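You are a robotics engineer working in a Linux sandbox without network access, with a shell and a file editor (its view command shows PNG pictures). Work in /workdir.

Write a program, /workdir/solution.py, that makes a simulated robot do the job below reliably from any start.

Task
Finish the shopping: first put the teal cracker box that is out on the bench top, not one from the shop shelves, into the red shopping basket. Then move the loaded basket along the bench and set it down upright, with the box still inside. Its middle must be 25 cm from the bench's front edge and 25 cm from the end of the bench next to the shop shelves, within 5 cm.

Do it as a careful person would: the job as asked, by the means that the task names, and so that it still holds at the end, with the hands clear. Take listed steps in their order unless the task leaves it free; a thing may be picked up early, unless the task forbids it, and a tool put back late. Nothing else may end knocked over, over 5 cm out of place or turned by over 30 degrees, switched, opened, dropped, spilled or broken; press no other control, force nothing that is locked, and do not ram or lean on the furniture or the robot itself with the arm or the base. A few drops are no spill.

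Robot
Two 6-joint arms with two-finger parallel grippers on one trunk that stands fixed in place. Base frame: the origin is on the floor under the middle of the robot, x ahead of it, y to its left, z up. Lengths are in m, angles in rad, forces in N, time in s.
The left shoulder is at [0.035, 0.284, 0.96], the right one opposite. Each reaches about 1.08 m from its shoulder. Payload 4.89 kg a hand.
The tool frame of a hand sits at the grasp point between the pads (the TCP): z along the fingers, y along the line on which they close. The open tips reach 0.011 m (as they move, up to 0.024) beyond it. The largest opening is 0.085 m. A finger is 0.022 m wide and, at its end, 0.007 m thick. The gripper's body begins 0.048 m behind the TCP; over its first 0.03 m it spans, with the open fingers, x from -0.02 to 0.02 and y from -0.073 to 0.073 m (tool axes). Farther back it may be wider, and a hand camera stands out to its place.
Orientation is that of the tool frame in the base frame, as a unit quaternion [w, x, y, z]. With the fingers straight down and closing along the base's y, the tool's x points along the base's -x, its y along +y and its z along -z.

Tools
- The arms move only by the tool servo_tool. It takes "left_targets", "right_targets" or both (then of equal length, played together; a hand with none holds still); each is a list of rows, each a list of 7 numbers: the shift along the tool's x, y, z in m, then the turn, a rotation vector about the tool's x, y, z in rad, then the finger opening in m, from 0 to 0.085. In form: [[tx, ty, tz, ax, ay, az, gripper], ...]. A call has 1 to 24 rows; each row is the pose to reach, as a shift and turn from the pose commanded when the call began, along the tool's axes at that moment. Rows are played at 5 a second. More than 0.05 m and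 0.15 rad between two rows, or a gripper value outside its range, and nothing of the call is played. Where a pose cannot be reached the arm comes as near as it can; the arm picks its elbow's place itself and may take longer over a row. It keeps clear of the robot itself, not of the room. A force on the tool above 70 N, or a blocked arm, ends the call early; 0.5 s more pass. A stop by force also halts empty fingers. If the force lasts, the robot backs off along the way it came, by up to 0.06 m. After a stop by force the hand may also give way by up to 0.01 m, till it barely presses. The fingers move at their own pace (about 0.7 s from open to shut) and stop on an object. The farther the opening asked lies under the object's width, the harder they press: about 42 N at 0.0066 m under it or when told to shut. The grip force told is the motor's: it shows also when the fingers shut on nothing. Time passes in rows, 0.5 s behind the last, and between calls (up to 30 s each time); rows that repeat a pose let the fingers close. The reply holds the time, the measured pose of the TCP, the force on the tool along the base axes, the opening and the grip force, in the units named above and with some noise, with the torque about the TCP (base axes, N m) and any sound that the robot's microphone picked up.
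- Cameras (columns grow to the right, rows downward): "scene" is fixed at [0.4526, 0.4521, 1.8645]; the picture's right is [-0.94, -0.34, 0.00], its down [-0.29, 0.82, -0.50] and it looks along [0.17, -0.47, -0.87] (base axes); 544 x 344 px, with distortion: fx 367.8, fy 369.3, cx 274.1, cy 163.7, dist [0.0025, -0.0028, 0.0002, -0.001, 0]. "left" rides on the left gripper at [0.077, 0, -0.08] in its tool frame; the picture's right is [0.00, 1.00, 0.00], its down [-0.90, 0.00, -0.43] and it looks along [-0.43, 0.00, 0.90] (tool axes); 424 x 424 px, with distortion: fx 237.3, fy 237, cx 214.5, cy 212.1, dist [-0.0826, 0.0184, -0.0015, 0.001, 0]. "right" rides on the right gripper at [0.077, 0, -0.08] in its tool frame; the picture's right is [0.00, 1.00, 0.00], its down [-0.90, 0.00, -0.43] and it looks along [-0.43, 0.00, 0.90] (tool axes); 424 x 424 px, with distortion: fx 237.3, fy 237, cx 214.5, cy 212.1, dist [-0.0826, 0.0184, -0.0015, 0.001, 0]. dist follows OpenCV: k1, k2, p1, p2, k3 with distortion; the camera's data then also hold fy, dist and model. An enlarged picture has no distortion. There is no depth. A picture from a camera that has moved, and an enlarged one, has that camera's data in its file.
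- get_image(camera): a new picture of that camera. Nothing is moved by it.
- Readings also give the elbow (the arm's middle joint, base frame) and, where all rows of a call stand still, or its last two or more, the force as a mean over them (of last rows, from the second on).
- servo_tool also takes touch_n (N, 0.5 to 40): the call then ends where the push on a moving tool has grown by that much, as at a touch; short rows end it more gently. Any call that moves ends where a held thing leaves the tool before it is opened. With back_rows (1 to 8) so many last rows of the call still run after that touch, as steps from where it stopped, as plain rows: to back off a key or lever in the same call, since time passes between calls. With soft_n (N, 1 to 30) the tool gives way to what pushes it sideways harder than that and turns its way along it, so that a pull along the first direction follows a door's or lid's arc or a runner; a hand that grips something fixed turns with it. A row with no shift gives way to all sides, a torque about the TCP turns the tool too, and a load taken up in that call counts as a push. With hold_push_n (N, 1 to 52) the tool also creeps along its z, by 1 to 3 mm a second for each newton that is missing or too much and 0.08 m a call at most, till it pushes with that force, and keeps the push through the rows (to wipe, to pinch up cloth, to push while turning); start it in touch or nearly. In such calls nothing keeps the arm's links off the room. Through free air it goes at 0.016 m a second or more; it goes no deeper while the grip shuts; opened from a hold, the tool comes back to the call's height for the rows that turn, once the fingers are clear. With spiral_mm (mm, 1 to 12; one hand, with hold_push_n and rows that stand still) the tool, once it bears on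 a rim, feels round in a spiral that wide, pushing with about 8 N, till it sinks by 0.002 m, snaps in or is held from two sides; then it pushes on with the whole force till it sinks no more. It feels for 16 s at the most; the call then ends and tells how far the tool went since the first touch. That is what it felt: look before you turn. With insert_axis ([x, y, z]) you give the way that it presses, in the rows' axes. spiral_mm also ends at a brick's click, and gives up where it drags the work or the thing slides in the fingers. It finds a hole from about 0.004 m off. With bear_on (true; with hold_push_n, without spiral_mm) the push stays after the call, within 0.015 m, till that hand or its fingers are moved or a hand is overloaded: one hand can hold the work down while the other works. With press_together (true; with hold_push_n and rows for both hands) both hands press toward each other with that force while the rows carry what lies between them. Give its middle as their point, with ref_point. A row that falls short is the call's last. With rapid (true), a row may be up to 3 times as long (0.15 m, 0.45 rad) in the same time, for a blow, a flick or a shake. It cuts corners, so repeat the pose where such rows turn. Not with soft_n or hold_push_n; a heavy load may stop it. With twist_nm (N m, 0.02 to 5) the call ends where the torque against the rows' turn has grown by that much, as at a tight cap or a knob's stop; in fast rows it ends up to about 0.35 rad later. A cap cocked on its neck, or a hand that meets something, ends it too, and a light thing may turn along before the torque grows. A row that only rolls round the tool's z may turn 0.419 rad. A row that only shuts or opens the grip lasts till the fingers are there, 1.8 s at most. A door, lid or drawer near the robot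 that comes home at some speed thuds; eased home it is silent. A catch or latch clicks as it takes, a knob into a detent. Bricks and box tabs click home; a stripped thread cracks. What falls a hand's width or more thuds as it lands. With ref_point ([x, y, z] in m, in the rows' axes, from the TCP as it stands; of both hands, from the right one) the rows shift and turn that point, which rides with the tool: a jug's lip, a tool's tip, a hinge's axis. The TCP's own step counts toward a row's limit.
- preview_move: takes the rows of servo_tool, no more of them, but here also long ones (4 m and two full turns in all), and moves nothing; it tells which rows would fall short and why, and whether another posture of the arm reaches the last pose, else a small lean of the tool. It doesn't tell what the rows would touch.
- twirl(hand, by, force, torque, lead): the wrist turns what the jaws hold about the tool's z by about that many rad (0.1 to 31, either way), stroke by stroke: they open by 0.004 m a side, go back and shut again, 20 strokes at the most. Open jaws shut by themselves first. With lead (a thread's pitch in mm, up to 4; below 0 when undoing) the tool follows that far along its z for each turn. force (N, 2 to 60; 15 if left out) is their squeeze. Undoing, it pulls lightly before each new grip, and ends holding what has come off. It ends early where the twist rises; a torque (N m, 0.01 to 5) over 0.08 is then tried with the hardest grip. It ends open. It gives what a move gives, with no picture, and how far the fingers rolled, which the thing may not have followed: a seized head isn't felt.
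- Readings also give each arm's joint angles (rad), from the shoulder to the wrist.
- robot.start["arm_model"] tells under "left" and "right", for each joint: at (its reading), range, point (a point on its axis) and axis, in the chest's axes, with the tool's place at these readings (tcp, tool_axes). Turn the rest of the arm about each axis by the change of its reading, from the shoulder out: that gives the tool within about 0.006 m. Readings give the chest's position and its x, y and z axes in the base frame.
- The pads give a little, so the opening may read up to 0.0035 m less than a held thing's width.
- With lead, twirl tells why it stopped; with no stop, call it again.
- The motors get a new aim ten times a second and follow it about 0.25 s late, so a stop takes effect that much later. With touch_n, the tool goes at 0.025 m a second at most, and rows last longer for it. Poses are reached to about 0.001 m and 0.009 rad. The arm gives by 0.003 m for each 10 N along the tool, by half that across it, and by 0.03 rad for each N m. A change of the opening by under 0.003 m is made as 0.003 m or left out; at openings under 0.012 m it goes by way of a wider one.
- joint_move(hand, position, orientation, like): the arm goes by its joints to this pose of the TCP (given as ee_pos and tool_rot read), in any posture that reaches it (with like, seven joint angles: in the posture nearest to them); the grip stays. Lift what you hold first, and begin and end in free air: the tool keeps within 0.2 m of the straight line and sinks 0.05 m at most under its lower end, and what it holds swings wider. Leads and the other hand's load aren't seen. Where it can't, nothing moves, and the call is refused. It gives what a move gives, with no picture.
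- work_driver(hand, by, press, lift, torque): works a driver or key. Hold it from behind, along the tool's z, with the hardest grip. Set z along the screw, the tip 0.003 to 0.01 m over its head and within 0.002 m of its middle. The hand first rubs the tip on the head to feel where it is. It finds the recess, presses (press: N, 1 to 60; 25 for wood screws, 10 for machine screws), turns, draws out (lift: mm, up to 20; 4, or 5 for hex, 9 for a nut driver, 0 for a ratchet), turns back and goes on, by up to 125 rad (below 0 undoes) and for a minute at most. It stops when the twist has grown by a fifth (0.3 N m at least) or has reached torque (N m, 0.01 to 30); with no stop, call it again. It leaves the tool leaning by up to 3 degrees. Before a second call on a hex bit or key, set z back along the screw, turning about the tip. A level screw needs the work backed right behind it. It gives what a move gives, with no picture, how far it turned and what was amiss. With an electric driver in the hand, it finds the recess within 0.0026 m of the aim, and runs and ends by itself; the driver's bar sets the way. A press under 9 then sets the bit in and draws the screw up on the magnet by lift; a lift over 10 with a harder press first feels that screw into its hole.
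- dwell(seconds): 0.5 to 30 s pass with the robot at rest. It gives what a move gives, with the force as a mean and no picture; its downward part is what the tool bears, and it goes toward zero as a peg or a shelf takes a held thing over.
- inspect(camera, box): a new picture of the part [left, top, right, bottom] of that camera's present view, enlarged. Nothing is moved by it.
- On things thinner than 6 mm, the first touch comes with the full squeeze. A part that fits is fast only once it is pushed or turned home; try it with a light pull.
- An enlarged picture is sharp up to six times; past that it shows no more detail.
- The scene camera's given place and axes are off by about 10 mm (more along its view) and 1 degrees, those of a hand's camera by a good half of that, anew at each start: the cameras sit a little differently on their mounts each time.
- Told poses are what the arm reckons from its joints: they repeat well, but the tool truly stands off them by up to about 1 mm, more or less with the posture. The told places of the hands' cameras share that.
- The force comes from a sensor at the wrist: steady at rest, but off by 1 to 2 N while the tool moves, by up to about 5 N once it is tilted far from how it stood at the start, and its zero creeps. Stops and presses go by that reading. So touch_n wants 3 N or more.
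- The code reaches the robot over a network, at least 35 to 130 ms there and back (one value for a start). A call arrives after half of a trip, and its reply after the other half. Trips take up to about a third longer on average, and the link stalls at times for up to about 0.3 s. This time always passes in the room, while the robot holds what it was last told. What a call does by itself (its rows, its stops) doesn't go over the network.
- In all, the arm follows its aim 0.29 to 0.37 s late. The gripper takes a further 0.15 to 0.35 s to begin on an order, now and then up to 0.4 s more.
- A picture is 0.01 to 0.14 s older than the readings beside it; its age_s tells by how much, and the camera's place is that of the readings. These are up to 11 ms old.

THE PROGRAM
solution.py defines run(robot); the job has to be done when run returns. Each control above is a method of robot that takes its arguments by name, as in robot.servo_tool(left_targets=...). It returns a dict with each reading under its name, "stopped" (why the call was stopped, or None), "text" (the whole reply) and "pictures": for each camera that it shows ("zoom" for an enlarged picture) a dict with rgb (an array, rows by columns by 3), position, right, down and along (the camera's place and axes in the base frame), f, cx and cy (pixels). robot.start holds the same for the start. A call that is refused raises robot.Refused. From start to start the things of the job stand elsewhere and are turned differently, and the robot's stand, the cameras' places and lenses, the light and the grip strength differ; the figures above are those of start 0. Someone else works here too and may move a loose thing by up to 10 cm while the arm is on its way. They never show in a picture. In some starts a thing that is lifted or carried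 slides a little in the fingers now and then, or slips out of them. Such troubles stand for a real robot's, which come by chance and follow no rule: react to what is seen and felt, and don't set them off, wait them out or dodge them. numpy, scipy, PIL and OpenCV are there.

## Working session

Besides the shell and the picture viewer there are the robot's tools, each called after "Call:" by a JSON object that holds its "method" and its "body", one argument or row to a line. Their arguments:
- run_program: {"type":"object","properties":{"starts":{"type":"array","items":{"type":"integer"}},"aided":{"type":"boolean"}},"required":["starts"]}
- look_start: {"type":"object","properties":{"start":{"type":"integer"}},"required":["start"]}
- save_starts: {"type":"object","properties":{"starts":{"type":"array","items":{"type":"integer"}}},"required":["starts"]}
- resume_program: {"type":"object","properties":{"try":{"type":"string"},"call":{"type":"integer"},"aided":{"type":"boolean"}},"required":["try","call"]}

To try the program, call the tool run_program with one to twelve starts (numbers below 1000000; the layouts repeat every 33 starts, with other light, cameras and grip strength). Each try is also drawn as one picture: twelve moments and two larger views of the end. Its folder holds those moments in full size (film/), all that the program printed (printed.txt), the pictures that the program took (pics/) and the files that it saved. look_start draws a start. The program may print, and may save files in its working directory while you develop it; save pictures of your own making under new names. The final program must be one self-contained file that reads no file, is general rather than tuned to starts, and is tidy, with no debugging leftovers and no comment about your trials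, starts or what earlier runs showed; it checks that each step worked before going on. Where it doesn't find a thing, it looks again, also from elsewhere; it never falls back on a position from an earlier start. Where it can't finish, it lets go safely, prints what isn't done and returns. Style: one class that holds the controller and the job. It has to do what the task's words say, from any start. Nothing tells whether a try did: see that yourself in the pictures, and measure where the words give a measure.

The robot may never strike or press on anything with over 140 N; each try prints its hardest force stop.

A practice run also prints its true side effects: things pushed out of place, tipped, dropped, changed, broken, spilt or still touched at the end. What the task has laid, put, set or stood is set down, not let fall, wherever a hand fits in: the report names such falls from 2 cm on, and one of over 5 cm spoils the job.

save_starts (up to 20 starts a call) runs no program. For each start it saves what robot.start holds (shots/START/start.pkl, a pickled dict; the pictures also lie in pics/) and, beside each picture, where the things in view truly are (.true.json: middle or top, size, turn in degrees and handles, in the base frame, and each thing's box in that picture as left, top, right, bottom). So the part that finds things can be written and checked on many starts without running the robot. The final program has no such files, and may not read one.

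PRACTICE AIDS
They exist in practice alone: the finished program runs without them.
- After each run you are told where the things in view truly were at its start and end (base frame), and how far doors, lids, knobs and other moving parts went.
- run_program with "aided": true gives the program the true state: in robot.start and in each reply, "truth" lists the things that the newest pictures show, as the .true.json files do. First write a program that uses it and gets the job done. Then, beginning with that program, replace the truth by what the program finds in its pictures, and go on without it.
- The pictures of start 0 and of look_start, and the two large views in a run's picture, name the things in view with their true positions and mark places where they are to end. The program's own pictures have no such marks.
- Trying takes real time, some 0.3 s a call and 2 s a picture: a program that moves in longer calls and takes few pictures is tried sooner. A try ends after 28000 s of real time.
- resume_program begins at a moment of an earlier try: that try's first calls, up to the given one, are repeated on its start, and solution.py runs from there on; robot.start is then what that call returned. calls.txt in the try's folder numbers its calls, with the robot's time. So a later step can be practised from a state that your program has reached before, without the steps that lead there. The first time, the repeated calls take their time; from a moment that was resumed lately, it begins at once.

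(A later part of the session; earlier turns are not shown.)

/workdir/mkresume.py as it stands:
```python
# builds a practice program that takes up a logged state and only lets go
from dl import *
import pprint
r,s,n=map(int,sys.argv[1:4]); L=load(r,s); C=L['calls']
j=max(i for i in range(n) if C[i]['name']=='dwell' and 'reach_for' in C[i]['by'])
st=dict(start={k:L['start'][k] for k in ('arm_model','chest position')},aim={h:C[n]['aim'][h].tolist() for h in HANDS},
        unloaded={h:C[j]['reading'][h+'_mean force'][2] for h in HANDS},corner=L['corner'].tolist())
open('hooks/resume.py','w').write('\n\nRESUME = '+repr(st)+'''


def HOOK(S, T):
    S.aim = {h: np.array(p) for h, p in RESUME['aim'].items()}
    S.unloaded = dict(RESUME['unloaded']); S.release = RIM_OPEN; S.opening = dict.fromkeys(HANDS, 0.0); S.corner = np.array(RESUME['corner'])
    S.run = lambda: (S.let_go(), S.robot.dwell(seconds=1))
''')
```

```bash
cd /workdir && cat dev/p3_job.py
```

```text
    # ------------------------------------------------------------ looking

    def look(self, hand, past_box=False):
        """A view from the hand's camera, without what the fingers, the other arm and, if asked, the box hide."""
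        other = OTHER[hand]
        blockers = [placed(self.aim[hand], part) for part in finger_parts(self.reading[hand + "_gripper_width"])]
        blockers += [middle + 1.7 * radius * CUBE for middle, radius in zip(*self.balls(other, self.aim[other]))]
        if past_box:
            blockers.append(placed(self.box, 1.15 * CUBE * self.box_shape.size))
        return view_from(self.robot.get_image(camera=hand)["pictures"][hand], self.mount[hand], blockers)

    def survey(self):
        """Learn how the cameras sit, roughly where the basket and the box are, and where the bench's corner is."""
        self.travel({"left": downward(0.53, 0.33), "right": downward(0.53, -0.33)})
        for hand in HANDS:
            pictures = [reply["pictures"][hand] for reply in (self.robot.start, self.robot.get_image(camera=hand))]
            self.mount[hand] = camera_mount(pictures, self.reading[hand + "_gripper_width"])
        views = [self.look(hand) for hand in HANDS]
        basket, box = sight(views, [BASKET]), sight(views[1:], BOXES)
        self.basket = basket.pose if certain(basket, 0.1) else None
        self.box = box.pose if box else None
        beyond = 0.15 + (0 if self.basket is None else self.basket[1, 3])
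        corners = [bench_corner(views[0], beyond)]
        for x, y in ((0.56, 0.5), (0.46, 0.42), (0.6, 0.4), (0.46, 0.62), (0.42, 0.25)):
            self.travel({"left": downward(x, y)})
            corners.append(bench_corner(self.look("left"), beyond))
            for (first, first_clarity), (second, second_clarity) in combinations(corners, 2):
                if np.linalg.norm(first - second) < 0.025 and min(first_clarity, second_clarity) > 1.5:
                    self.corner = np.append((first + second) / 2, BENCH_Z)
                    return
        raise Trouble("the bench's corner was not found")

    def search(self, hand, shapes, last, places, distance):
        """Look down on the last known place and then on the others, until two views from apart agree on the thing."""
        for place in ([] if last is None else [last[:3, 3]]) + [self.corner + [x, y, 0] for x, y in places]:
            views = []
            for _ in range(4):
                target = np.append(place[:2], BENCH_Z + 0.15)
                pose = self.view_pose(hand, target, distance, self.aim[OTHER[hand]], elsewhere=bool(views))
                if pose is None:
                    break
                self.travel({hand: pose})
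                views = views[-1:] + [self.look(hand)]
                sighting = sight(views, shapes, last, self.corner[1])
                if len(views) == 2 and certain(sighting, 0.85):
                    return sighting, views
                if sighting is None:
                    break
                place = sighting.pose[:3, 3]
        return None, None

    def find_things(self):
        """Find the basket and the box anew."""
        self.travel({"right": PARKED["right"]})
        basket, views = self.search("left", [BASKET], self.basket, product((0.25, 0.4), (-0.6, -0.3, -0.9)), 0.5)
        if basket is None:
            raise Trouble("the basket was not found")
        self.basket = basket.pose
        box = sight(views, BOXES, None, self.corner[1])
        if box is None or box.match < 0.3 or not self.in_basket(box.pose):
            last = box.pose if certain(box, 0.7) else self.box
            self.travel({"left": PARKED["left"]})
            box = self.search("right", BOXES, last, product((0.15, 0.35), (-1, -0.75, -1.25, -0.5)), 0.36)[0]
        if box is None:
            raise Trouble("the box was not found")
        self.box, self.box_shape = box.pose, box.shape

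    def in_basket(self, box):
        return rim_distance((np.linalg.inv(self.basket) @ box)[:3, 3]) < -0.02

    def look_again(self, view, shape, pose, seen):
        """The pose of a thing as a new view shows it, if it is still about where it was."""
        sighting = sight([view], [shape], pose, self.corner[1])
        if certain(sighting, seen):
            shift, turn = apart(pose, sighting.pose)
            if max(shift, turn * shape.size[0] / 2) < 0.015:
                return sighting.pose
        raise Trouble("a thing is no longer where it was")

    def confirm(self, hands, shape, pose, slack):
        if not in_place([self.look(hand) for hand in hands], shape, pose, slack):
            raise Trouble("a thing was moved while the hands came near")

    # ------------------------------------------------------------ the job

    def grip_box(self, hand, grip):
        """From its standoff, the hand takes the box by its top, no harder than needed."""
        self.box = self.look_again(self.look(hand), self.box_shape, self.box, 0.5)
        self.line({hand: standoff(self.box @ grip)})
        self.reach_for({hand: self.box @ grip})
        self.confirm([hand], self.box_shape, self.box, 0.008)
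        for opening in (0.049, 0.046, 0.043, 0.040, 0.037):
            self.set_fingers([hand], opening)
            if self.reading[hand + "_grasp_force"] > BOX_GRIP:
                break
        if not self.holds(hand) or not 0.044 < self.reading[hand + "_gripper_width"] < 0.062:
            raise Trouble("the fingers did not close on the box")

    def bring_box(self, hand, grip, way, step):
        """Move the held box through its poses, and keep track of where it is or fell."""
        try:
            self.bring({hand: way @ grip}, step)
        finally:
            self.box = self.aim[hand] @ np.linalg.inv(grip)
            self.fallen = not self.holds(hand)

    def put_box_in_basket(self, grip, approach, crossing):
        """The right hand brings the box to the basket, over the rim and down, while the left one watches the basket."""
        way = np.array([*approach[::3], *crossing]) @ grip
        watch = self.view_pose("left", self.basket[:3, 3] + 0.15 * UP, 0.5, way)
        if watch is None:
            raise Trouble("the left hand has no room to watch the basket")
        self.travel({"left": watch, "right": standoff(self.box @ grip)})
        self.grip_box("right", grip)
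        self.look_again(self.look("left", past_box=True), BASKET, self.basket, 0.3)
        gripped = self.look("right")
        self.bring_box("right", grip, approach, 0.03)
        self.look_again(self.look("left", past_box=True), BASKET, self.basket, 0.3)
        if overlap(gripped, self.look("right"), TEAL) < 0.65:
            raise Slip("the box has slid in the fingers")
        try:
            self.bring_box("right", grip, crossing, 0.047)
        except Trouble:
            if not self.fallen:
                above = raised(self.box, crossing[0, 2, 3] - self.box[2, 3])
                self.bring_box("right", grip, np.array([above, crossing[0], approach[-1]]), 0.03)
            raise
        self.let_go()

    def load_box(self):
        """Put the box into the basket; if the basket is in the hand's way or out of its reach, shift that first."""
        if self.box_shape.size == FLAT:
            raise Trouble("the box lies flat and is too wide for the fingers")
        plan = self.plan_loading()
        if plan is None:
            self.carry_basket(self.better_place_for_basket())
        else:
            self.put_box_in_basket(*plan)

    def restand_box(self, hand, grip, way):
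        """Take up a box that has fallen into the basket, and set it down there by hand."""
        self.park()
        self.opening[hand] = NARROW
        self.travel({hand: standoff(self.box @ grip)})
        self.grip_box(hand, grip)
        self.bring_box(hand, grip, way, 0.02)
        self.let_go()

    def carry_basket(self, goal):
        """Take the basket by two sides of its rim, so that it stays level, and carry it to the goal."""
        grips, turn = self.plan_carry(goal)
        self.opening = dict.fromkeys(HANDS, RIM_OPEN)
        self.travel({hand: standoff(self.basket @ grips[hand]) for hand in HANDS})
        self.confirm(HANDS, BASKET, self.basket, 0.012)
        self.reach_for({hand: self.basket @ grips[hand] for hand in HANDS})
        self.confirm(HANDS, BASKET, self.basket, 0.012)
        self.set_fingers(HANDS, 0.0)
        if not all(self.holds(hand) and self.reading[hand + "_gripper_width"] < 0.03 for hand in HANDS):
            raise Trouble("the fingers did not close on the rim")
        path = raised(self.carry_path(goal, turn, np.linspace(0, 1, 31)), BASKET_LIFT)
        try:
            self.bring({hand: path[:1] @ grips[hand] for hand in HANDS}, 0.008)
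            self.bring({hand: path @ grips[hand] for hand in HANDS}, 0.025)
        finally:
            now = self.aim["left"] @ np.linalg.inv(grips["left"])
            self.basket = level(*now[:2, 3], BENCH_Z, yaw_of(now))
        self.let_go()

    def run(self):
        """Look, do the next step that is open, and look again, until all is done."""
        missing = "the box is not in the basket, and the basket is not at its place"
        setbacks, retakes = Counter(), 2
        for _ in range(ROUNDS):
            try:
                if self.corner is None:
                    self.survey()
                self.find_things()
                if not self.in_basket(self.box):
                    self.load_box()
                    continue
                missing = "the loaded basket is not known to stand at its place"
                off_goal = np.linalg.norm(self.basket[:3, 3] - self.corner - GOAL)
                plan = self.plan_restanding() if self.fallen and retakes else None
                if plan is not None:
                    retakes -= 1
                    self.restand_box(*plan)
                elif off_goal > GOAL_TOLERANCE:
                    self.carry_basket(self.corner + GOAL)
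                elif self.fallen:
                    missing = "the loaded basket is at its place, but the box fell into it and was not set down"
                    break
                else:
                    self.park()
                    print(f"Done: the box is in the basket, which stands {100 * off_goal:.1f} cm from its mark.")
                    return
            except (Trouble, self.robot.Refused) as trouble:
                print(f"Setback: {trouble}.")
                self.let_go()
                self.variety = min(self.variety + 0.1, 0.4)
                setbacks[str(trouble)] += not isinstance(trouble, Slip)
                if setbacks[str(trouble)] == PATIENCE:
                    break
        self.park()
        print(f"Not done: {missing}.")


def run(robot):
    Shopper(robot).run()
```

Call:
{"method": "run_program", "body": {
  "starts": [5011,5012,5013,5014,5015,5016,5017,5018,5019,5020,5021,5022]
}}

```text
start 5011: the program ran to its end; ended at 156 s after 74 calls; force stops 0; side effects: none; picture: runs/034_start5011/film.png
truly, at the start (base frame, m): butter cracker box middle [0.664, -0.289, 0.966], turned 80.0 degrees; shopping basket middle [0.794, 0.064, 0.975], turned 78.0 degrees
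truly, at the end (base frame, m): butter cracker box middle [0.757, 0.394, 0.97], turned 50.0 degrees; shopping basket middle [0.761, 0.392, 0.975], turned 78.0 degrees; bench top top [0.911, -0.325, 0.86], turned -90.0 degrees; flap middle [0.641, -0.605, 1.04], turned to -0.0 degrees (shut 0.0, open 170.0); shopping basket left handle middle [0.725, 0.234, 1.094], turned to 90.0 degrees (shut 90.0, open -12.0)
truly, parts that move: shopping basket right handle turns from 90 (shut) to -12 (open) degrees: 90 at the start, 90 to 90 on the way, 90 at the end; shopping basket left handle turns from 90 (shut) to -12 (open) degrees: 90 at the start, 90 to 90 on the way, 90 at the end; flap turns from 0 (shut) to 170 (open) degrees: -0 at the start, -0 to -0 on the way, -0 at the end; ink pad lid turns from 0 (shut) to 180 (open) degrees: -0 at the start, -0 to -0 on the way, -0 at the end; clear key slides from 0 (shut) to 3 (open) mm: -0 at the start, -0 to -0 on the way, -0 at the end; no sale key slides from 0 (shut) to 3 (open) mm: -0 at the start, -0 to -0 on the way, -0 at the end; void key slides from 0 (shut) to 3 (open) mm: -0 at the start, -0 to -0 on the way, -0 at the end; total key slides from 0 (shut) to 3 (open) mm: -0 at the start, -0 to -0 on the way, -0 at the end
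Done: the box is in the basket, which stands 0.6 cm from its mark.

start 5012: the program ran to its end; ended at 141 s after 76 calls; force stops 0; side effects: none; picture: runs/034_start5012/film.png
truly, at the start (base frame, m): butter cracker box middle [0.656, -0.435, 0.966], turned 30.0 degrees; shopping basket middle [0.592, -0.116, 0.975], turned 89.0 degrees; bench top top [0.861, -0.375, 0.86], turned -90.0 degrees; shopping basket right handle middle [0.593, 0.046, 1.094], turned to 90.0 degrees (shut 90.0, open -12.0); shopping basket left handle middle [0.588, -0.278, 1.094], turned to 90.0 degrees (shut 90.0, open -12.0)
truly, at the end (base frame, m): butter cracker box middle [0.704, 0.344, 0.97], turned 31.0 degrees; shopping basket middle [0.706, 0.34, 0.975], turned 89.0 degrees; bench top top [0.861, -0.375, 0.86], turned -90.0 degrees; shopping basket right handle middle [0.706, 0.502, 1.094], turned to 90.0 degrees (shut 90.0, open -12.0); flap middle [0.591, -0.655, 1.04], turned to -0.0 degrees (shut 0.0, open 170.0); shopping basket left handle middle [0.703, 0.178, 1.094], turned to 90.0 degrees (shut 90.0, open -12.0)
truly, parts that move: shopping basket right handle turns from 90 (shut) to -12 (open) degrees: 90 at the start, 90 to 90 on the way, 90 at the end; shopping basket left handle turns from 90 (shut) to -12 (open) degrees: 90 at the start, 90 to 90 on the way, 90 at the end; flap turns from 0 (shut) to 170 (open) degrees: -0 at the start, -0 to -0 on the way, -0 at the end; void key slides from 0 (shut) to 3 (open) mm: -0 at the start, -0 to -0 on the way, -0 at the end; clear key slides from 0 (shut) to 3 (open) mm: -0 at the start, -0 to -0 on the way, -0 at the end; no sale key slides from 0 (shut) to 3 (open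) mm: -0 at the start, -0 to -0 on the way, -0 at the end; ink pad lid turns from 0 (shut) to 180 (open) degrees: -0 at the start, -0 to -0 on the way, -0 at the end; total key slides from 0 (shut) to 3 (open) mm: -0 at the start, -0 to -0 on the way, -0 at the end
Done: the box is in the basket, which stands 1.0 cm from its mark.

start 5013: the program ran to its end; ended at 161 s after 90 calls; force stops 0; side effects: none; picture: runs/034_start5013/film.png
truly, at the start (base frame, m): butter cracker box middle [0.575, -0.439, 0.966], turned 149.0 degrees; shopping basket middle [0.552, -0.034, 0.975], turned 89.0 degrees; bench top top [0.811, -0.325, 0.86], turned -90.0 degrees; shopping basket right handle middle [0.555, 0.128, 1.094], turned to 90.0 degrees (shut 90.0, open -12.0); shopping basket left handle middle [0.547, -0.196, 1.094], turned to 90.0 degrees (shut 90.0, open -12.0)
truly, at the end (base frame, m): butter cracker box middle [0.664, 0.395, 0.97], turned -152.0 degrees; shopping basket middle [0.666, 0.394, 0.975], turned 88.0 degrees; bench top top [0.811, -0.325, 0.86], turned -90.0 degrees; flap middle [0.541, -0.605, 1.04], turned to -0.0 degrees (shut 0.0, open 170.0); shopping basket right handle middle [0.669, 0.555, 1.094], turned to 90.0 degrees (shut 90.0, open -12.0); shopping basket left handle middle [0.66, 0.232, 1.094], turned to 90.0 degrees (shut 90.0, open -12.0); cocoa cookie box middle [0.541, -0.605, 0.95], turned -90.0 degrees
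truly, parts that move: shopping basket right handle turns from 90 (shut) to -12 (open) degrees: 90 at the start, 90 to 90 on the way, 90 at the end; shopping basket left handle turns from 90 (shut) to -12 (open) degrees: 90 at the start, 90 to 90 on the way, 90 at the end; flap turns from 0 (shut) to 170 (open) degrees: -0 at the start, -0 to -0 on the way, -0 at the end; ink pad lid turns from 0 (shut) to 180 (open) degrees: -0 at the start, -0 to -0 on the way, -0 at the end; clear key slides from 0 (shut) to 3 (open) mm: -0 at the start, -0 to -0 on the way, -0 at the end; void key slides from 0 (shut) to 3 (open) mm: -0 at the start, -0 to -0 on the way, -0 at the end; no sale key slides from 0 (shut) to 3 (open) mm: -0 at the start, -0 to -0 on the way, -0 at the end; total key slides from 0 (shut) to 3 (open) mm: -0 at the start, -0 to -0 on the way, -0 at the end
Done: the box is in the basket, which stands 0.4 cm from its mark.

start 5014: the program ran to its end; ended at 163 s after 78 calls; force stops 0; side effects: none; picture: runs/034_start5014/film.png
truly, at the start (base frame, m): butter cracker box middle [0.558, -0.312, 0.966], turned 32.0 degrees; shopping basket middle [0.684, 0.019, 0.975], turned -8.0 degrees; bench top top [0.911, -0.325, 0.86], turned -90.0 degrees; shopping basket left handle middle [0.524, 0.044, 1.094], turned to 90.0 degrees (shut 90.0, open -12.0)
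truly, at the end (base frame, m): butter cracker box middle [0.754, 0.396, 0.97], turned 63.0 degrees; shopping basket middle [0.755, 0.401, 0.975], turned 8.0 degrees; bench top top [0.911, -0.325, 0.86], turned -90.0 degrees; shopping basket left handle middle [0.594, 0.38, 1.094], turned to 90.0 degrees (shut 90.0, open -12.0); flap middle [0.641, -0.605, 1.04], turned to -0.0 degrees (shut 0.0, open 170.0)
truly, parts that move: shopping basket left handle turns from 90 (shut) to -12 (open) degrees: 90 at the start, 90 to 90 on the way, 90 at the end; flap turns from 0 (shut) to 170 (open) degrees: -0 at the start, -0 to -0 on the way, -0 at the end; shopping basket right handle turns from 90 (shut) to -12 (open) degrees: 90 at the start, 90 to 90 on the way, 90 at the end; cash drawer slides from 0 (shut) to 270 (open) mm: 0 at the start, 0 to 0 on the way, 0 at the end; ink pad lid turns from 0 (shut) to 180 (open) degrees: -0 at the start, -0 to -0 on the way, -0 at the end; void key slides from 0 (shut) to 3 (open) mm: -0 at the start, -0 to -0 on the way, -0 at the end; clear key slides from 0 (shut) to 3 (open) mm: -0 at the start, -0 to -0 on the way, -0 at the end; no sale key slides from 0 (shut) to 3 (open) mm: -0 at the start, -0 to -0 on the way, -0 at the end
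Done: the box is in the basket, which stands 0.3 cm from its mark.

start 5015: the program ran to its end; ended at 220 s after 109 calls; force stops 0; side effects: none; picture: runs/034_start5015/film.png
truly, at the start (base frame, m): butter cracker box middle [0.575, -0.274, 0.966], turned -22.0 degrees; shopping basket middle [0.596, 0.137, 0.975], turned 96.0 degrees; bench top top [0.811, -0.325, 0.86], turned -90.0 degrees; shopping basket left handle middle [0.612, -0.024, 1.094], turned to 90.0 degrees (shut 90.0, open -12.0); shopping basket right handle middle [0.577, 0.298, 1.094], turned to 90.0 degrees (shut 90.0, open -12.0)
truly, at the end (base frame, m): butter cracker box middle [0.662, 0.397, 0.97], turned -113.0 degrees; shopping basket middle [0.662, 0.397, 0.975], turned 96.0 degrees; bench top top [0.811, -0.325, 0.86], turned -90.0 degrees; flap middle [0.541, -0.605, 1.04], turned to -0.0 degrees (shut 0.0, open 170.0); shopping basket right handle middle [0.644, 0.558, 1.094], turned to 90.0 degrees (shut 90.0, open -12.0); shopping basket left handle middle [0.678, 0.236, 1.094], turned to 90.0 degrees (shut 90.0, open -12.0); cocoa cookie box middle [0.541, -0.605, 0.95], turned -90.0 degrees
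truly, parts that move: shopping basket left handle turns from 90 (shut) to -12 (open) degrees: 90 at the start, 90 to 90 on the way, 90 at the end; shopping basket right handle turns from 90 (shut) to -12 (open) degrees: 90 at the start, 90 to 90 on the way, 90 at the end; flap turns from 0 (shut) to 170 (open) degrees: -0 at the start, -0 to -0 on the way, -0 at the end; void key slides from 0 (shut) to 3 (open) mm: -0 at the start, -0 to -0 on the way, -0 at the end; clear key slides from 0 (shut) to 3 (open) mm: -0 at the start, -0 to -0 on the way, -0 at the end; no sale key slides from 0 (shut) to 3 (open) mm: -0 at the start, -0 to -0 on the way, -0 at the end; ink pad lid turns from 0 (shut) to 180 (open) degrees: -0 at the start, -0 to -0 on the way, -0 at the end; total key slides from 0 (shut) to 3 (open) mm: -0 at the start, -0 to -0 on the way, -0 at the end
Setback: the box has slid in the fingers.
Done: the box is in the basket, which stands 0.1 cm from its mark.

start 5016: the program ran to its end; ended at 151 s after 76 calls; force stops 0; side effects: none; picture: runs/034_start5016/film.png
truly, at the start (base frame, m): butter cracker box middle [0.654, -0.327, 0.966], turned 34.0 degrees; shopping basket middle [0.752, 0.11, 0.975], turned 92.0 degrees; shopping basket right handle middle [0.747, 0.272, 1.094], turned to 90.0 degrees (shut 90.0, open -12.0); shopping basket left handle middle [0.755, -0.052, 1.094], turned to 90.0 degrees (shut 90.0, open -12.0)
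truly, at the end (base frame, m): butter cracker box middle [0.724, 0.37, 0.97], turned 65.0 degrees; shopping basket middle [0.715, 0.353, 0.975], turned 92.0 degrees; bench top top [0.861, -0.375, 0.86], turned -90.0 degrees; shopping basket right handle middle [0.709, 0.515, 1.094], turned to 90.0 degrees (shut 90.0, open -12.0); flap middle [0.591, -0.655, 1.04], turned to -0.0 degrees (shut 0.0, open 170.0); shopping basket left handle middle [0.718, 0.191, 1.094], turned to 90.0 degrees (shut 90.0, open -12.0)
truly, parts that move: shopping basket right handle turns from 90 (shut) to -12 (open) degrees: 90 at the start, 90 to 90 on the way, 90 at the end; shopping basket left handle turns from 90 (shut) to -12 (open) degrees: 90 at the start, 90 to 90 on the way, 90 at the end; flap turns from 0 (shut) to 170 (open) degrees: -0 at the start, -0 to -0 on the way, -0 at the end; void key slides from 0 (shut) to 3 (open) mm: -0 at the start, -0 to -0 on the way, -0 at the end; clear key slides from 0 (shut) to 3 (open) mm: -0 at the start, -0 to -0 on the way, -0 at the end; no sale key slides from 0 (shut) to 3 (open) mm: -0 at the start, -0 to -0 on the way, -0 at the end; cash drawer slides from 0 (shut) to 270 (open) mm: 0 at the start, 0 to 0 on the way, 0 at the end; total key slides from 0 (shut) to 3 (open) mm: -0 at the start, -0 to -0 on the way, -0 at the end
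Done: the box is in the basket, which stands 0.4 cm from its mark.

start 5017: the program ran to its end; ended at 157 s after 78 calls; force stops 0; side effects: none; picture: runs/034_start5017/film.png
truly, at the start (base frame, m): butter cracker box middle [0.512, -0.372, 0.966], turned 153.0 degrees; shopping basket middle [0.609, 0.066, 0.975], turned -73.0 degrees; bench top top [0.861, -0.275, 0.86], turned -90.0 degrees; shopping basket left handle middle [0.564, 0.221, 1.094], turned to 90.0 degrees (shut 90.0, open -12.0); shopping basket right handle middle [0.656, -0.089, 1.094], turned to 90.0 degrees (shut 90.0, open -12.0)
truly, at the end (base frame, m): butter cracker box middle [0.71, 0.441, 0.97], turned 64.0 degrees; shopping basket middle [0.716, 0.441, 0.975], turned -73.0 degrees; bench top top [0.861, -0.275, 0.86], turned -90.0 degrees; flap middle [0.591, -0.555, 1.04], turned to -0.0 degrees (shut 0.0, open 170.0); shopping basket left handle middle [0.669, 0.595, 1.094], turned to 90.0 degrees (shut 90.0, open -12.0); cocoa cookie box middle [0.591, -0.555, 0.95], turned -90.0 degrees; shopping basket right handle middle [0.766, 0.287, 1.094], turned to 90.0 degrees (shut 90.0, open -12.0)
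truly, parts that move: shopping basket left handle turns from 90 (shut) to -12 (open) degrees: 90 at the start, 90 to 90 on the way, 90 at the end; shopping basket right handle turns from 90 (shut) to -12 (open) degrees: 90 at the start, 90 to 90 on the way, 90 at the end; flap turns from 0 (shut) to 170 (open) degrees: -0 at the start, -0 to -0 on the way, -0 at the end; ink pad lid turns from 0 (shut) to 180 (open) degrees: -0 at the start, -0 to -0 on the way, -0 at the end; cash drawer slides from 0 (shut) to 270 (open) mm: 0 at the start, 0 to 0 on the way, 0 at the end; void key slides from 0 (shut) to 3 (open) mm: -0 at the start, -0 to -0 on the way, -0 at the end; clear key slides from 0 (shut) to 3 (open) mm: -0 at the start, -0 to -0 on the way, -0 at the end; no sale key slides from 0 (shut) to 3 (open) mm: -0 at the start, -0 to -0 on the way, -0 at the end
Done: the box is in the basket, which stands 1.0 cm from its mark.

start 5018: the program ran to its end; ended at 232 s after 111 calls; force stops 0; side effects: none; picture: runs/034_start5018/film.png
truly, at the start (base frame, m): butter cracker box middle [0.652, -0.268, 0.966], turned -97.0 degrees; shopping basket middle [0.655, 0.07, 0.975], turned 97.0 degrees; bench top top [0.911, -0.275, 0.86], turned -90.0 degrees; shopping basket right handle middle [0.633, 0.23, 1.094], turned to 90.0 degrees (shut 90.0, open -12.0); shopping basket left handle middle [0.675, -0.091, 1.094], turned to 90.0 degrees (shut 90.0, open -12.0)
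truly, at the end (base frame, m): butter cracker box middle [0.769, 0.452, 0.97], turned -113.0 degrees; shopping basket middle [0.771, 0.448, 0.975], turned 112.0 degrees; bench top top [0.911, -0.275, 0.86], turned -90.0 degrees; flap middle [0.641, -0.555, 1.04], turned to -0.0 degrees (shut 0.0, open 170.0); shopping basket right handle middle [0.71, 0.598, 1.094], turned to 90.0 degrees (shut 90.0, open -12.0)
truly, parts that move: shopping basket right handle turns from 90 (shut) to -12 (open) degrees: 90 at the start, 90 to 90 on the way, 90 at the end; shopping basket left handle turns from 90 (shut) to -12 (open) degrees: 90 at the start, 90 to 90 on the way, 90 at the end; flap turns from 0 (shut) to 170 (open) degrees: -0 at the start, -0 to -0 on the way, -0 at the end; cash drawer slides from 0 (shut) to 270 (open) mm: 0 at the start, 0 to 0 on the way, 0 at the end; ink pad lid turns from 0 (shut) to 180 (open) degrees: -0 at the start, -0 to -0 on the way, -0 at the end; void key slides from 0 (shut) to 3 (open) mm: -0 at the start, -0 to -0 on the way, -0 at the end; no sale key slides from 0 (shut) to 3 (open) mm: -0 at the start, -0 to -0 on the way, -0 at the end; clear key slides from 0 (shut) to 3 (open) mm: -0 at the start, -0 to -0 on the way, -0 at the end
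Setback: the box has slid in the fingers.
Done: the box is in the basket, which stands 0.2 cm from its mark.

start 5019: the program ran to its end; ended at 201 s after 101 calls; force stops 0; side effects: none; picture: runs/034_start5019/film.png
truly, at the start (base frame, m): butter cracker box middle [0.522, -0.237, 0.966], turned 79.0 degrees; shopping basket middle [0.644, 0.134, 0.975], turned 174.0 degrees; bench top top [0.811, -0.325, 0.86], turned -90.0 degrees; shopping basket right handle middle [0.483, 0.15, 1.094], turned to 90.0 degrees (shut 90.0, open -12.0)
truly, at the end (base frame, m): butter cracker box middle [0.667, 0.403, 0.97], turned 80.0 degrees; shopping basket middle [0.665, 0.393, 0.975], turned 174.0 degrees; bench top top [0.811, -0.325, 0.86], turned -90.0 degrees; shopping basket right handle middle [0.504, 0.409, 1.094], turned to 90.0 degrees (shut 90.0, open -12.0); flap middle [0.541, -0.605, 1.04], turned to -0.0 degrees (shut 0.0, open 170.0); cocoa cookie box middle [0.541, -0.605, 0.95], turned -90.0 degrees
truly, parts that move: shopping basket right handle turns from 90 (shut) to -12 (open) degrees: 90 at the start, 90 to 90 on the way, 90 at the end; flap turns from 0 (shut) to 170 (open) degrees: -0 at the start, -0 to -0 on the way, -0 at the end; shopping basket left handle turns from 90 (shut) to -12 (open) degrees: 90 at the start, 90 to 90 on the way, 90 at the end; cash drawer slides from 0 (shut) to 270 (open) mm: 0 at the start, 0 to 0 on the way, 0 at the end; ink pad lid turns from 0 (shut) to 180 (open) degrees: -0 at the start, -0 to -0 on the way, -0 at the end; void key slides from 0 (shut) to 3 (open) mm: -0 at the start, -0 to -0 on the way, -0 at the end; clear key slides from 0 (shut) to 3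 (open) mm: -0 at the start, -0 to -0 on the way, -0 at the end; no sale key slides from 0 (shut) to 3 (open) mm: -0 at the start, -0 to -0 on the way, -0 at the end
Setback: the load slipped out of the fingers.
Done: the box is in the basket, which stands 0.1 cm from its mark.

start 5020: the program ran to its end; ended at 157 s after 78 calls; force stops 0; side effects: none; picture: runs/034_start5020/film.png
truly, at the start (base frame, m): butter cracker box middle [0.633, -0.274, 0.966], turned 50.0 degrees; shopping basket middle [0.746, 0.061, 0.975], turned -87.0 degrees; bench top top [0.861, -0.275, 0.86], turned -90.0 degrees; shopping basket right handle middle [0.755, -0.101, 1.095], turned to 90.0 degrees (shut 90.0, open -12.0)
truly, at the end (base frame, m): butter cracker box middle [0.708, 0.446, 0.97], turned 50.0 degrees; shopping basket middle [0.709, 0.446, 0.975], turned -87.0 degrees; bench top top [0.861, -0.275, 0.86], turned -90.0 degrees; flap middle [0.591, -0.555, 1.04], turned to -0.0 degrees (shut 0.0, open 170.0); shopping basket right handle middle [0.719, 0.285, 1.094], turned to 90.0 degrees (shut 90.0, open -12.0); shopping basket left handle middle [0.702, 0.608, 1.094], turned to 90.0 degrees (shut 90.0, open -12.0); cocoa cookie box middle [0.591, -0.555, 0.95], turned -90.0 degrees
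truly, parts that move: shopping basket right handle turns from 90 (shut) to -12 (open) degrees: 90 at the start, 90 to 90 on the way, 90 at the end; shopping basket left handle turns from 90 (shut) to -12 (open) degrees: 90 at the start, 90 to 90 on the way, 90 at the end; flap turns from 0 (shut) to 170 (open) degrees: -0 at the start, -0 to -0 on the way, -0 at the end; void key slides from 0 (shut) to 3 (open) mm: -0 at the start, -0 to -0 on the way, -0 at the end; ink pad lid turns from 0 (shut) to 180 (open) degrees: -0 at the start, -0 to -0 on the way, -0 at the end; clear key slides from 0 (shut) to 3 (open) mm: -0 at the start, -0 to -0 on the way, -0 at the end; no sale key slides from 0 (shut) to 3 (open) mm: -0 at the start, -0 to -0 on the way, -0 at the end; total key slides from 0 (shut) to 3 (open) mm: -0 at the start, -0 to -0 on the way, -0 at the end
Done: the box is in the basket, which stands 0.3 cm from its mark.

start 5021: the program ran to its end; ended at 154 s after 74 calls; force stops 0; side effects: none; picture: runs/034_start5021/film.png
truly, at the start (base frame, m): butter cracker box middle [0.596, -0.414, 0.966], turned 2.0 degrees; shopping basket middle [0.853, 0.04, 0.975], turned -96.0 degrees; bench top top [0.911, -0.275, 0.86], turned -90.0 degrees
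truly, at the end (base frame, m): butter cracker box middle [0.766, 0.45, 0.97], turned 46.0 degrees; shopping basket middle [0.766, 0.448, 0.975], turned -96.0 degrees; bench top top [0.911, -0.275, 0.86], turned -90.0 degrees; flap middle [0.641, -0.555, 1.04], turned to -0.0 degrees (shut 0.0, open 170.0); shopping basket right handle middle [0.75, 0.287, 1.094], turned to 90.0 degrees (shut 90.0, open -12.0)
truly, parts that move: flap turns from 0 (shut) to 170 (open) degrees: -0 at the start, -0 to -0 on the way, -0 at the end; shopping basket left handle turns from 90 (shut) to -12 (open) degrees: 90 at the start, 90 to 90 on the way, 90 at the end; shopping basket right handle turns from 90 (shut) to -12 (open) degrees: 90 at the start, 90 to 90 on the way, 90 at the end; ink pad lid turns from 0 (shut) to 180 (open) degrees: -0 at the start, -0 to -0 on the way, -0 at the end; cash key slides from 0 (shut) to 3 (open) mm: -0 at the start, -0 to -0 on the way, -0 at the end; total key slides from 0 (shut) to 3 (open) mm: -0 at the start, -0 to -0 on the way, -0 at the end; cash drawer slides from 0 (shut) to 270 (open) mm: 0 at the start, 0 to 0 on the way, 0 at the end; clear key slides from 0 (shut) to 3 (open) mm: -0 at the start, -0 to -0 on the way, -0 at the end
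Done: the box is in the basket, which stands 0.3 cm from its mark.

start 5022: the program ran to its end; ended at 198 s after 106 calls; force stops 0; side effects: none; picture: runs/034_start5022/film.png
truly, at the start (base frame, m): butter cracker box middle [0.567, -0.287, 0.966], turned 91.0 degrees; shopping basket middle [0.627, -0.017, 0.975], turned 4.0 degrees; bench top top [0.861, -0.325, 0.86], turned -90.0 degrees; shopping basket left handle middle [0.466, -0.028, 1.094], turned to 90.0 degrees (shut 90.0, open -12.0)
truly, at the end (base frame, m): butter cracker box middle [0.707, 0.403, 0.97], turned 75.0 degrees; shopping basket middle [0.706, 0.406, 0.975], turned 18.0 degrees; bench top top [0.861, -0.325, 0.86], turned -90.0 degrees; shopping basket left handle middle [0.551, 0.357, 1.094], turned to 90.0 degrees (shut 90.0, open -12.0); flap middle [0.591, -0.605, 1.04], turned to -0.0 degrees (shut 0.0, open 170.0); cocoa cookie box middle [0.591, -0.605, 0.95], turned -90.0 degrees
truly, parts that move: shopping basket left handle turns from 90 (shut) to -12 (open) degrees: 90 at the start, 90 to 90 on the way, 90 at the end; flap turns from 0 (shut) to 170 (open) degrees: -0 at the start, -0 to -0 on the way, -0 at the end; shopping basket right handle turns from 90 (shut) to -12 (open) degrees: 90 at the start, 90 to 90 on the way, 90 at the end; cash drawer slides from 0 (shut) to 270 (open) mm: 0 at the start, 0 to 0 on the way, 0 at the end; ink pad lid turns from 0 (shut) to 180 (open) degrees: -0 at the start, -0 to -0 on the way, -0 at the end; void key slides from 0 (shut) to 3 (open) mm: -0 at the start, -0 to -0 on the way, -0 at the end; clear key slides from 0 (shut) to 3 (open) mm: -0 at the start, -0 to -0 on the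 way, -0 at the end; no sale key slides from 0 (shut) to 3 (open) mm: -0 at the start, -0 to -0 on the way, -0 at the end
Done: the box is in the basket, which stands 1.4 cm from its mark.
```

```bash
cd /workdir && cat till.py; ls runs/034_start5011; python till.py 034 2>&1 | tail -5; cat hooks/drop.py; cat build.sh; cat dev/devtail.py
```

```text
import sys,glob,cv2,numpy as np
ds=[d for r in sys.argv[1:] for d in sorted(glob.glob(f'runs/{int(r):03d}_start*'))]
tiles=[]
def green(im):
    b,g,r=cv2.split(im.astype(int)); return np.uint8((g>170)&(g-r>45)&(g-b>35))
for d in ds:
    film=cv2.imread(d+'/film.png'); row=[]
    for part in (film[600:,:640],film[600:,760:1160][::-1,::-1]):
        part=np.ascontiguousarray(part); b,g,r=cv2.split(part.astype(int))
        m=green(part)&np.uint8((r>40)&(b>40)); dark=cv2.blur(np.float32(part.max(axis=2)<50),(25,25))
        sc=cv2.GaussianBlur(np.float32(m)*dark,(0,0),12); y,x=np.unravel_index(sc.argmax(),sc.shape)
        row.append(cv2.getRectSubPix(part,(130,80),(float(x),float(y))))
    t=np.hstack(row); cv2.putText(t,d.split('/')[1].replace('_start',' '),(2,76),0,0.4,(255,255,255),1); tiles.append(t)
while len(tiles)%5: tiles.append(0*tiles[0])
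cv2.imwrite('view/m.png',np.vstack([np.hstack(tiles[i:i+5]) for i in range(0,len(tiles),5)]))
calls.txt
film
film.png
pics
printed.txt
solution.py


def HOOK(S, T):
    # practice test of the recovery: the fingers open once during the crossing, at a row that depends on the start
    state = dict(done=False); real = S.robot
    seed = int(np.asarray(real.start['pictures']['scene']['rgb'], np.int64).sum())
    share = DROP_SHARES[seed % len(DROP_SHARES)]
    class Wrap:
        start = real.start; Refused = real.Refused
        def __getattr__(self, name): return getattr(real, name)
        def servo_tool(self, **k):
            rows = k.get('right_targets')
            names = [f.name for f in __import__('traceback').extract_stack()]
            if not state['done'] and 'bring_box' in names and len(rows) > 12 and S.box[2, 3] > 1.0 and getattr(S, 'overlap', 0):
                state['done'] = True; n = int(round(share * len(rows)))
                print('test drop at row', n, 'of', len(rows))
                k = {key: [list(r) for r in v[:n + 2]] for key, v in k.items()}
                for r in k['right_targets'][n - 1:]: r[6] = 0.06
                r = real.servo_tool(**k)
                S.opening['right'] = 0.06
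                return {**r, 'stopped': 'test drop'}
            return real.servo_tool(**k)
    S.robot = Wrap()
#!/bin/bash
cd /workdir
cat dev/p0_head.py dev/p1_see.py dev/p2_ctrl.py dev/p3_job.py > clean.py
cp clean.py solution.py
if [ "$1" = dev ]; then shift; cat "$@" dev/devtail.py </dev/null >> solution.py; fi
python3 -c "import solution" && wc -l solution.py


# ---- development only: records what the program saw and did
def run(robot):
    import pickle, functools, time
    out = open('say.txt', 'w'); T = {}; log = []; calls = []; last = {}
    class Proxy:
        start = {**globals().get("RESUME", {}).get("start", {}), **robot.start}; Refused = robot.Refused
        def __getattr__(self, name):
            def call(**k):
                r = getattr(robot, name)(**k)
                for t in r.get('truth', []): T[t['name']] = t
                last['t'] = r.get('time', last.get('t'))
                calls.append(dict(name=name, args=k, aim=dict(S.aim), truth=dict(T), by=[f.name for f in __import__('traceback').extract_stack()[-6:-1]], reading={k: v for k, v in r.items() if k not in ('pictures', 'truth', 'arm_model')}))
                if name == 'get_image': last['pic'] = r['pictures'][k['camera']]
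                elif r.get('stopped') or r.get('heard'): print('   stop', (r['stopped'] or '')[:90], r.get('heard'), file=out)
                return r
            return call
    S = Shopper(Proxy())
    def tr(n):
        t = T.get(n); return None if t is None else (t['centre'], t['yaw'], t.get('tilt'))
    def fmt(p): return None if p is None else (p[:3, 3].round(3).tolist(), round(float(np.degrees(yaw_of(p)))))
    def wrap(name):
        f = getattr(S, name)
        def g(*a, **k):
            try: return f(*a, **k)
            finally:
                r = S.reading
                if name == 'look':
                    log.append(dict(hand=a[0], pic=last['pic'], truth=dict(T), aim=dict(S.aim), past=k.get('past_box'), box=S.box, basket=S.basket, size=S.box_shape.size, mount=S.mount[a[0]], tag=__import__('sys')._getframe(1).f_code.co_name, reading={k: v for k, v in r.items() if k not in ('pictures', 'truth', 'arm_model')}))
                else:
                    print(f"{last.get('t', 0):6.1f} {name:13s}", *[f"{h[0]}:Fz{r[h+'_force'][2]} w{r[h+'_gripper_width']} g{r[h+'_grasp_force']}" for h in S.unloaded], 'box', fmt(S.box), S.box_shape.size[2], tr('butter cracker box') or '', 'bas', fmt(S.basket), tr('shopping basket') or '', file=out, flush=True)
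        setattr(S, name, g)
    for name in 'look survey find_things grip_box bring set_down let_go look_again confirm reach_for park'.split(): wrap(name)
    global sight
    plain = sight
    def sight(*a, **k):
        s = plain(*a, **k)
        print('   sight', len(log) - 1, None if s is None else (s.shape.size[2], fmt(s.pose), round(float(s.seen), 2), round(float(s.match), 2), round(float(s.spill), 2)), file=out); return s
    global overlap
    plain_overlap = overlap
    def overlap(*a):
        S.overlap = plain_overlap(*a); print('   overlap %.2f' % S.overlap, file=out); return S.overlap
    if 'HOOK' in globals(): HOOK(S, T)
    try: S.run()
    finally:
        print('corner', S.corner, file=out); out.close()
        pickle.dump(dict(log=log, calls=calls, start=dict(robot.start), corner=S.corner), open('log.pkl', 'wb'))
```

View /workdir/runs/034_start5019/film.png

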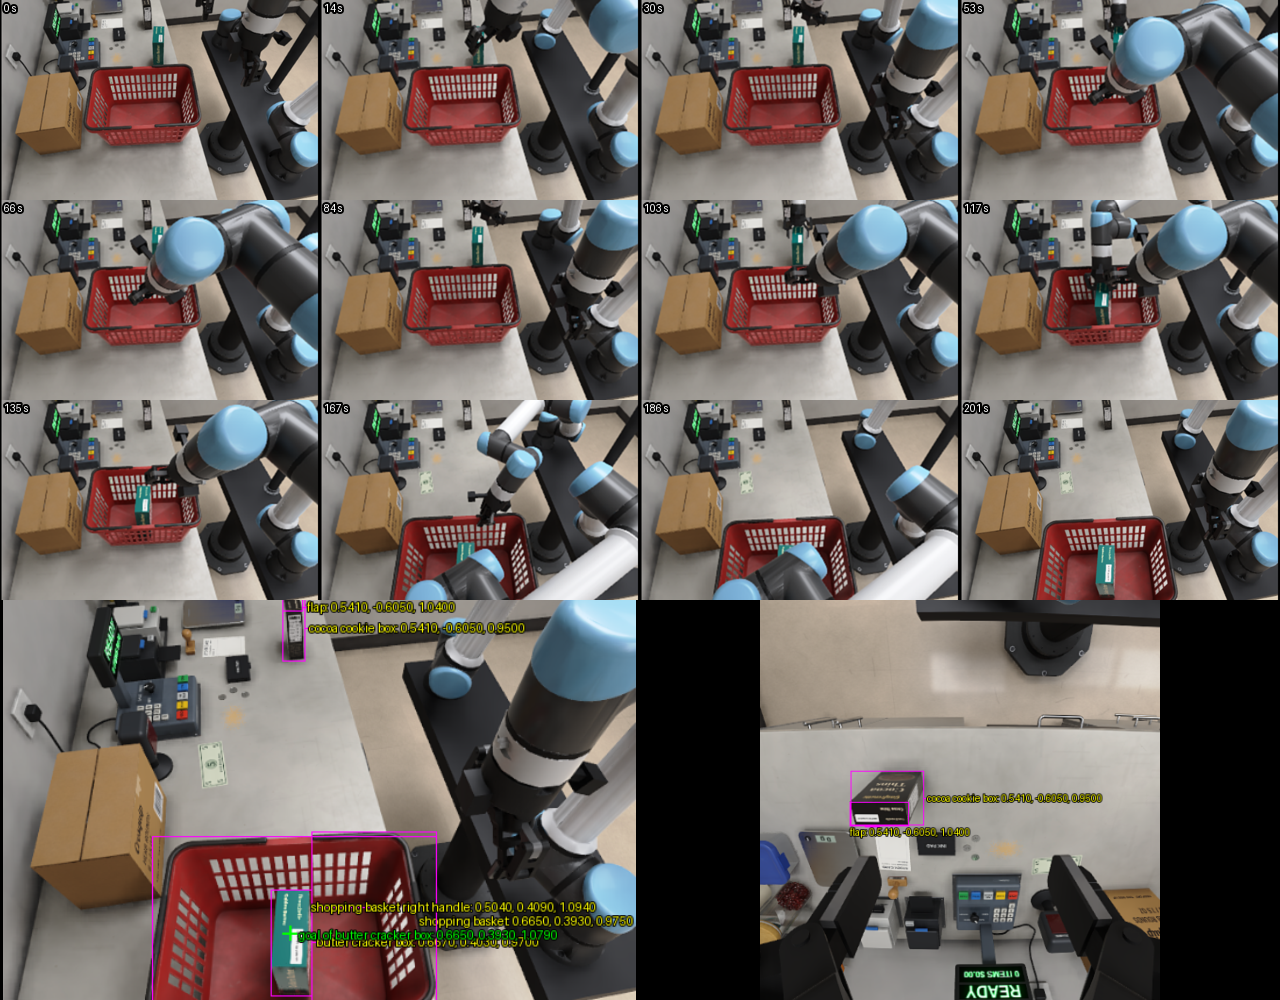

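View /workdir/view/m.png

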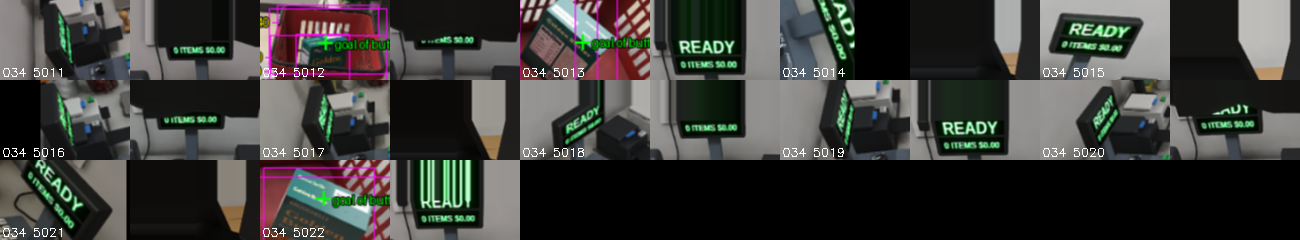

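```bash
cd /workdir && ls runs | sed 's/_start.*//' | uniq -c | tr '\n' ' '; echo; grep -l "lies flat\|box was not found" runs/*/printed.txt; cat hooks/shares.py; cat hooks/mkresume.py; ls hooks; cat mom.py; cat dl.py | head -30
```

```text
      1 002       1 004       1 005       1 006       1 007      12 008      12 009      12 010       3 011      12 012      12 013       1 014       1 015       1 016       8 017       3 018      12 019       1 020       1 021       1 022       8 023       4 024      12 025       8 026      12 027       1 028       1 029       8 030       6 031       2 032      11 033      12 034 
runs/017_start11/printed.txt
runs/017_start12/printed.txt
runs/017_start3/printed.txt
runs/019_start1039/printed.txt
runs/019_start1042/printed.txt
runs/019_start1051/printed.txt
runs/023_start37/printed.txt
runs/033_start5004/printed.txt


DROP_SHARES = [0.6, 0.67, 0.72, 0.76]
drop.py
early.py
far.py
moved.py
resume.py
shares.py
from dl import *
L=load(int(sys.argv[1]),int(sys.argv[2])); a,b=int(sys.argv[3]),int(sys.argv[4]); C=L['calls']
for i in range(a,min(b,len(C))):
    c=C[i]; r=c['reading']
    if c['name']=='get_image': continue
    o=f"{i+1:3d} {r['time']:6.1f} {[n for n in c['by'] if n not in ('g','play','sweep','line','call')][-1][:6]:6s}"
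    for h in HANDS:
        F=r.get(h+'_mean force',r[h+'_force']); M=r[h+'_moment']; p=r[h+'_ee_pos']
        o+=f" |{p[0]*1e3:4.0f}{p[1]*1e3:5.0f}{p[2]*1e3:5.0f} F{F[0]:5.1f}{F[1]:5.1f}{F[2]:5.1f} M{M[0]:5.2f}{M[1]:5.2f}{M[2]:5.2f} w{r[h+'_gripper_width']*1e3:4.1f}"
    T=c['truth']
    print(o,*([round(x*1e3) for x in T[BS]['centre']] if BS in T else []),T.get(BS,{}).get('tilt'),(r.get('stopped') or '')[11:24])
import pickle,glob,os,sys,time
exec(open('/workdir/clean.py').read())
from mont import mont
from tab import truth as shot_truth
BX,BS='butter cracker box','shopping basket'
def load(run,s): return pickle.load(open(f'/workdir/runs/{run:03d}_start{s}/log.pkl','rb'))
def runs(*rs):
    for r in rs:
        for d in sorted(glob.glob(f'/workdir/runs/{r:03d}_start*'),key=lambda d:int(d.split('start')[1])):
            if os.path.exists(d+'/log.pkl'): yield r,int(d.split('start')[1])
def tpose(t):
    return level(t['centre'][0], t['centre'][1], t['centre'][2] if 'box' in t['name'] else BENCH_Z, np.radians(t['yaw']))
class Rb:
    def get_image(self,camera): return {'pictures':{camera:self.pic}}
def shopper(L,e):
    r=Rb(); r.start=L['start']; r.pic=e['pic']; S=Shopper(r)
    S.aim=dict(e['aim']); S.box=e['box']; S.basket=e['basket']; S.mount[e['hand']]=e['mount']; S.reading=e['reading']; S.corner=L['corner']
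    S.box_shape=[b for b in BOXES if b.size==e['size']][0]
    return S
def getview(L,i):
    e=L['log'][i]; return shopper(L,e).look(e['hand'],e.get('past',False))
def err(p,t):
    d=(p[:2,3]-t[:2,3])*1e3; a=(np.degrees(yaw_of(p)-yaw_of(t))+90)%180-90
    return np.array([*d,a])
def draw(v,items=()):
    im=np.clip(v.rgb,0,255).astype(np.uint8).copy(); im[~v.free]//=2
    for thing,pose,col in items:
        for w,pts in thing.parts:
            cv2.polylines(im,[cv2.convexHull(np.int32(np.clip(pixels(v.eye,v.matrix,placed(pose,pts)),-8000,8000)*16))],True,col,1,cv2.LINE_AA,4)
    return imcat: hooks/mkresume.py: No such file or directory
```

```bash
cd /workdir && cat runs/033_start5004/printed.txt; sed -n 25,45p runs/033_start5004/calls.txt | cut -c1-200; ls runs/033_start5004/pics | tr '\n' ' '
```

```text
Setback: the load slipped out of the fingers.
Setback: the box lies flat and is too wide for the fingers.
Setback: the box lies flat and is too wide for the fingers.
Setback: the box lies flat and is too wide for the fingers.
Setback: the box lies flat and is too wide for the fingers.
Not done: the box is not in the basket, and the basket is not at its place.
25 48.9 s get_image
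26 51.8 s servo_tool
27 53.4 s servo_tool
28 53.4 s get_image
29 53.8 s get_image
30 59.2 s servo_tool
31 59.2 s get_image
32 59.6 s get_image
33 62.7 s servo_tool
34 63.9 s dwell
35 66.0 s servo_tool
36 67.2 s dwell
37 68.9 s servo_tool
38 71.8 s servo_tool
39 72.8 s servo_tool
40 72.8 s get_image
41 75.3 s servo_tool
42 75.3 s get_image
43 82.5 s servo_tool
44 85.8 s servo_tool
45 85.9 s get_image
000_left.json 000_left.png 000_right.json 000_right.png 000_scene.json 000_scene.png 002_left.json 002_left.png 003_right.json 003_right.png 004_left.json 004_left.png 005_right.json 005_right.png 008_left.json 008_left.png 013_left.json 013_left.png 016_left.json 016_left.png 021_right.json 021_right.png 024_right.json 024_right.png 027_right.json 027_right.png 032_right.json 032_right.png 035_left.json 035_left.png 036_right.json 036_right.png 039_left.json 039_left.png 040_right.json 040_right.png 050_left.json 050_left.png 052_left.json 052_left.png 056_right.json 056_right.png 059_right.json 059_right.png 063_left.json 063_left.png 066_left.json 066_left.png 072_right.json 072_right.png 074_right.json 074_right.png 079_left.json 079_left.png 082_left.json 082_left.png 086_right.json 086_right.png 088_right.json 088_right.png 093_left.json 093_left.png 096_left.json 096_left.png 101_right.json 101_right.png 103_right.json 103_right.png 
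```

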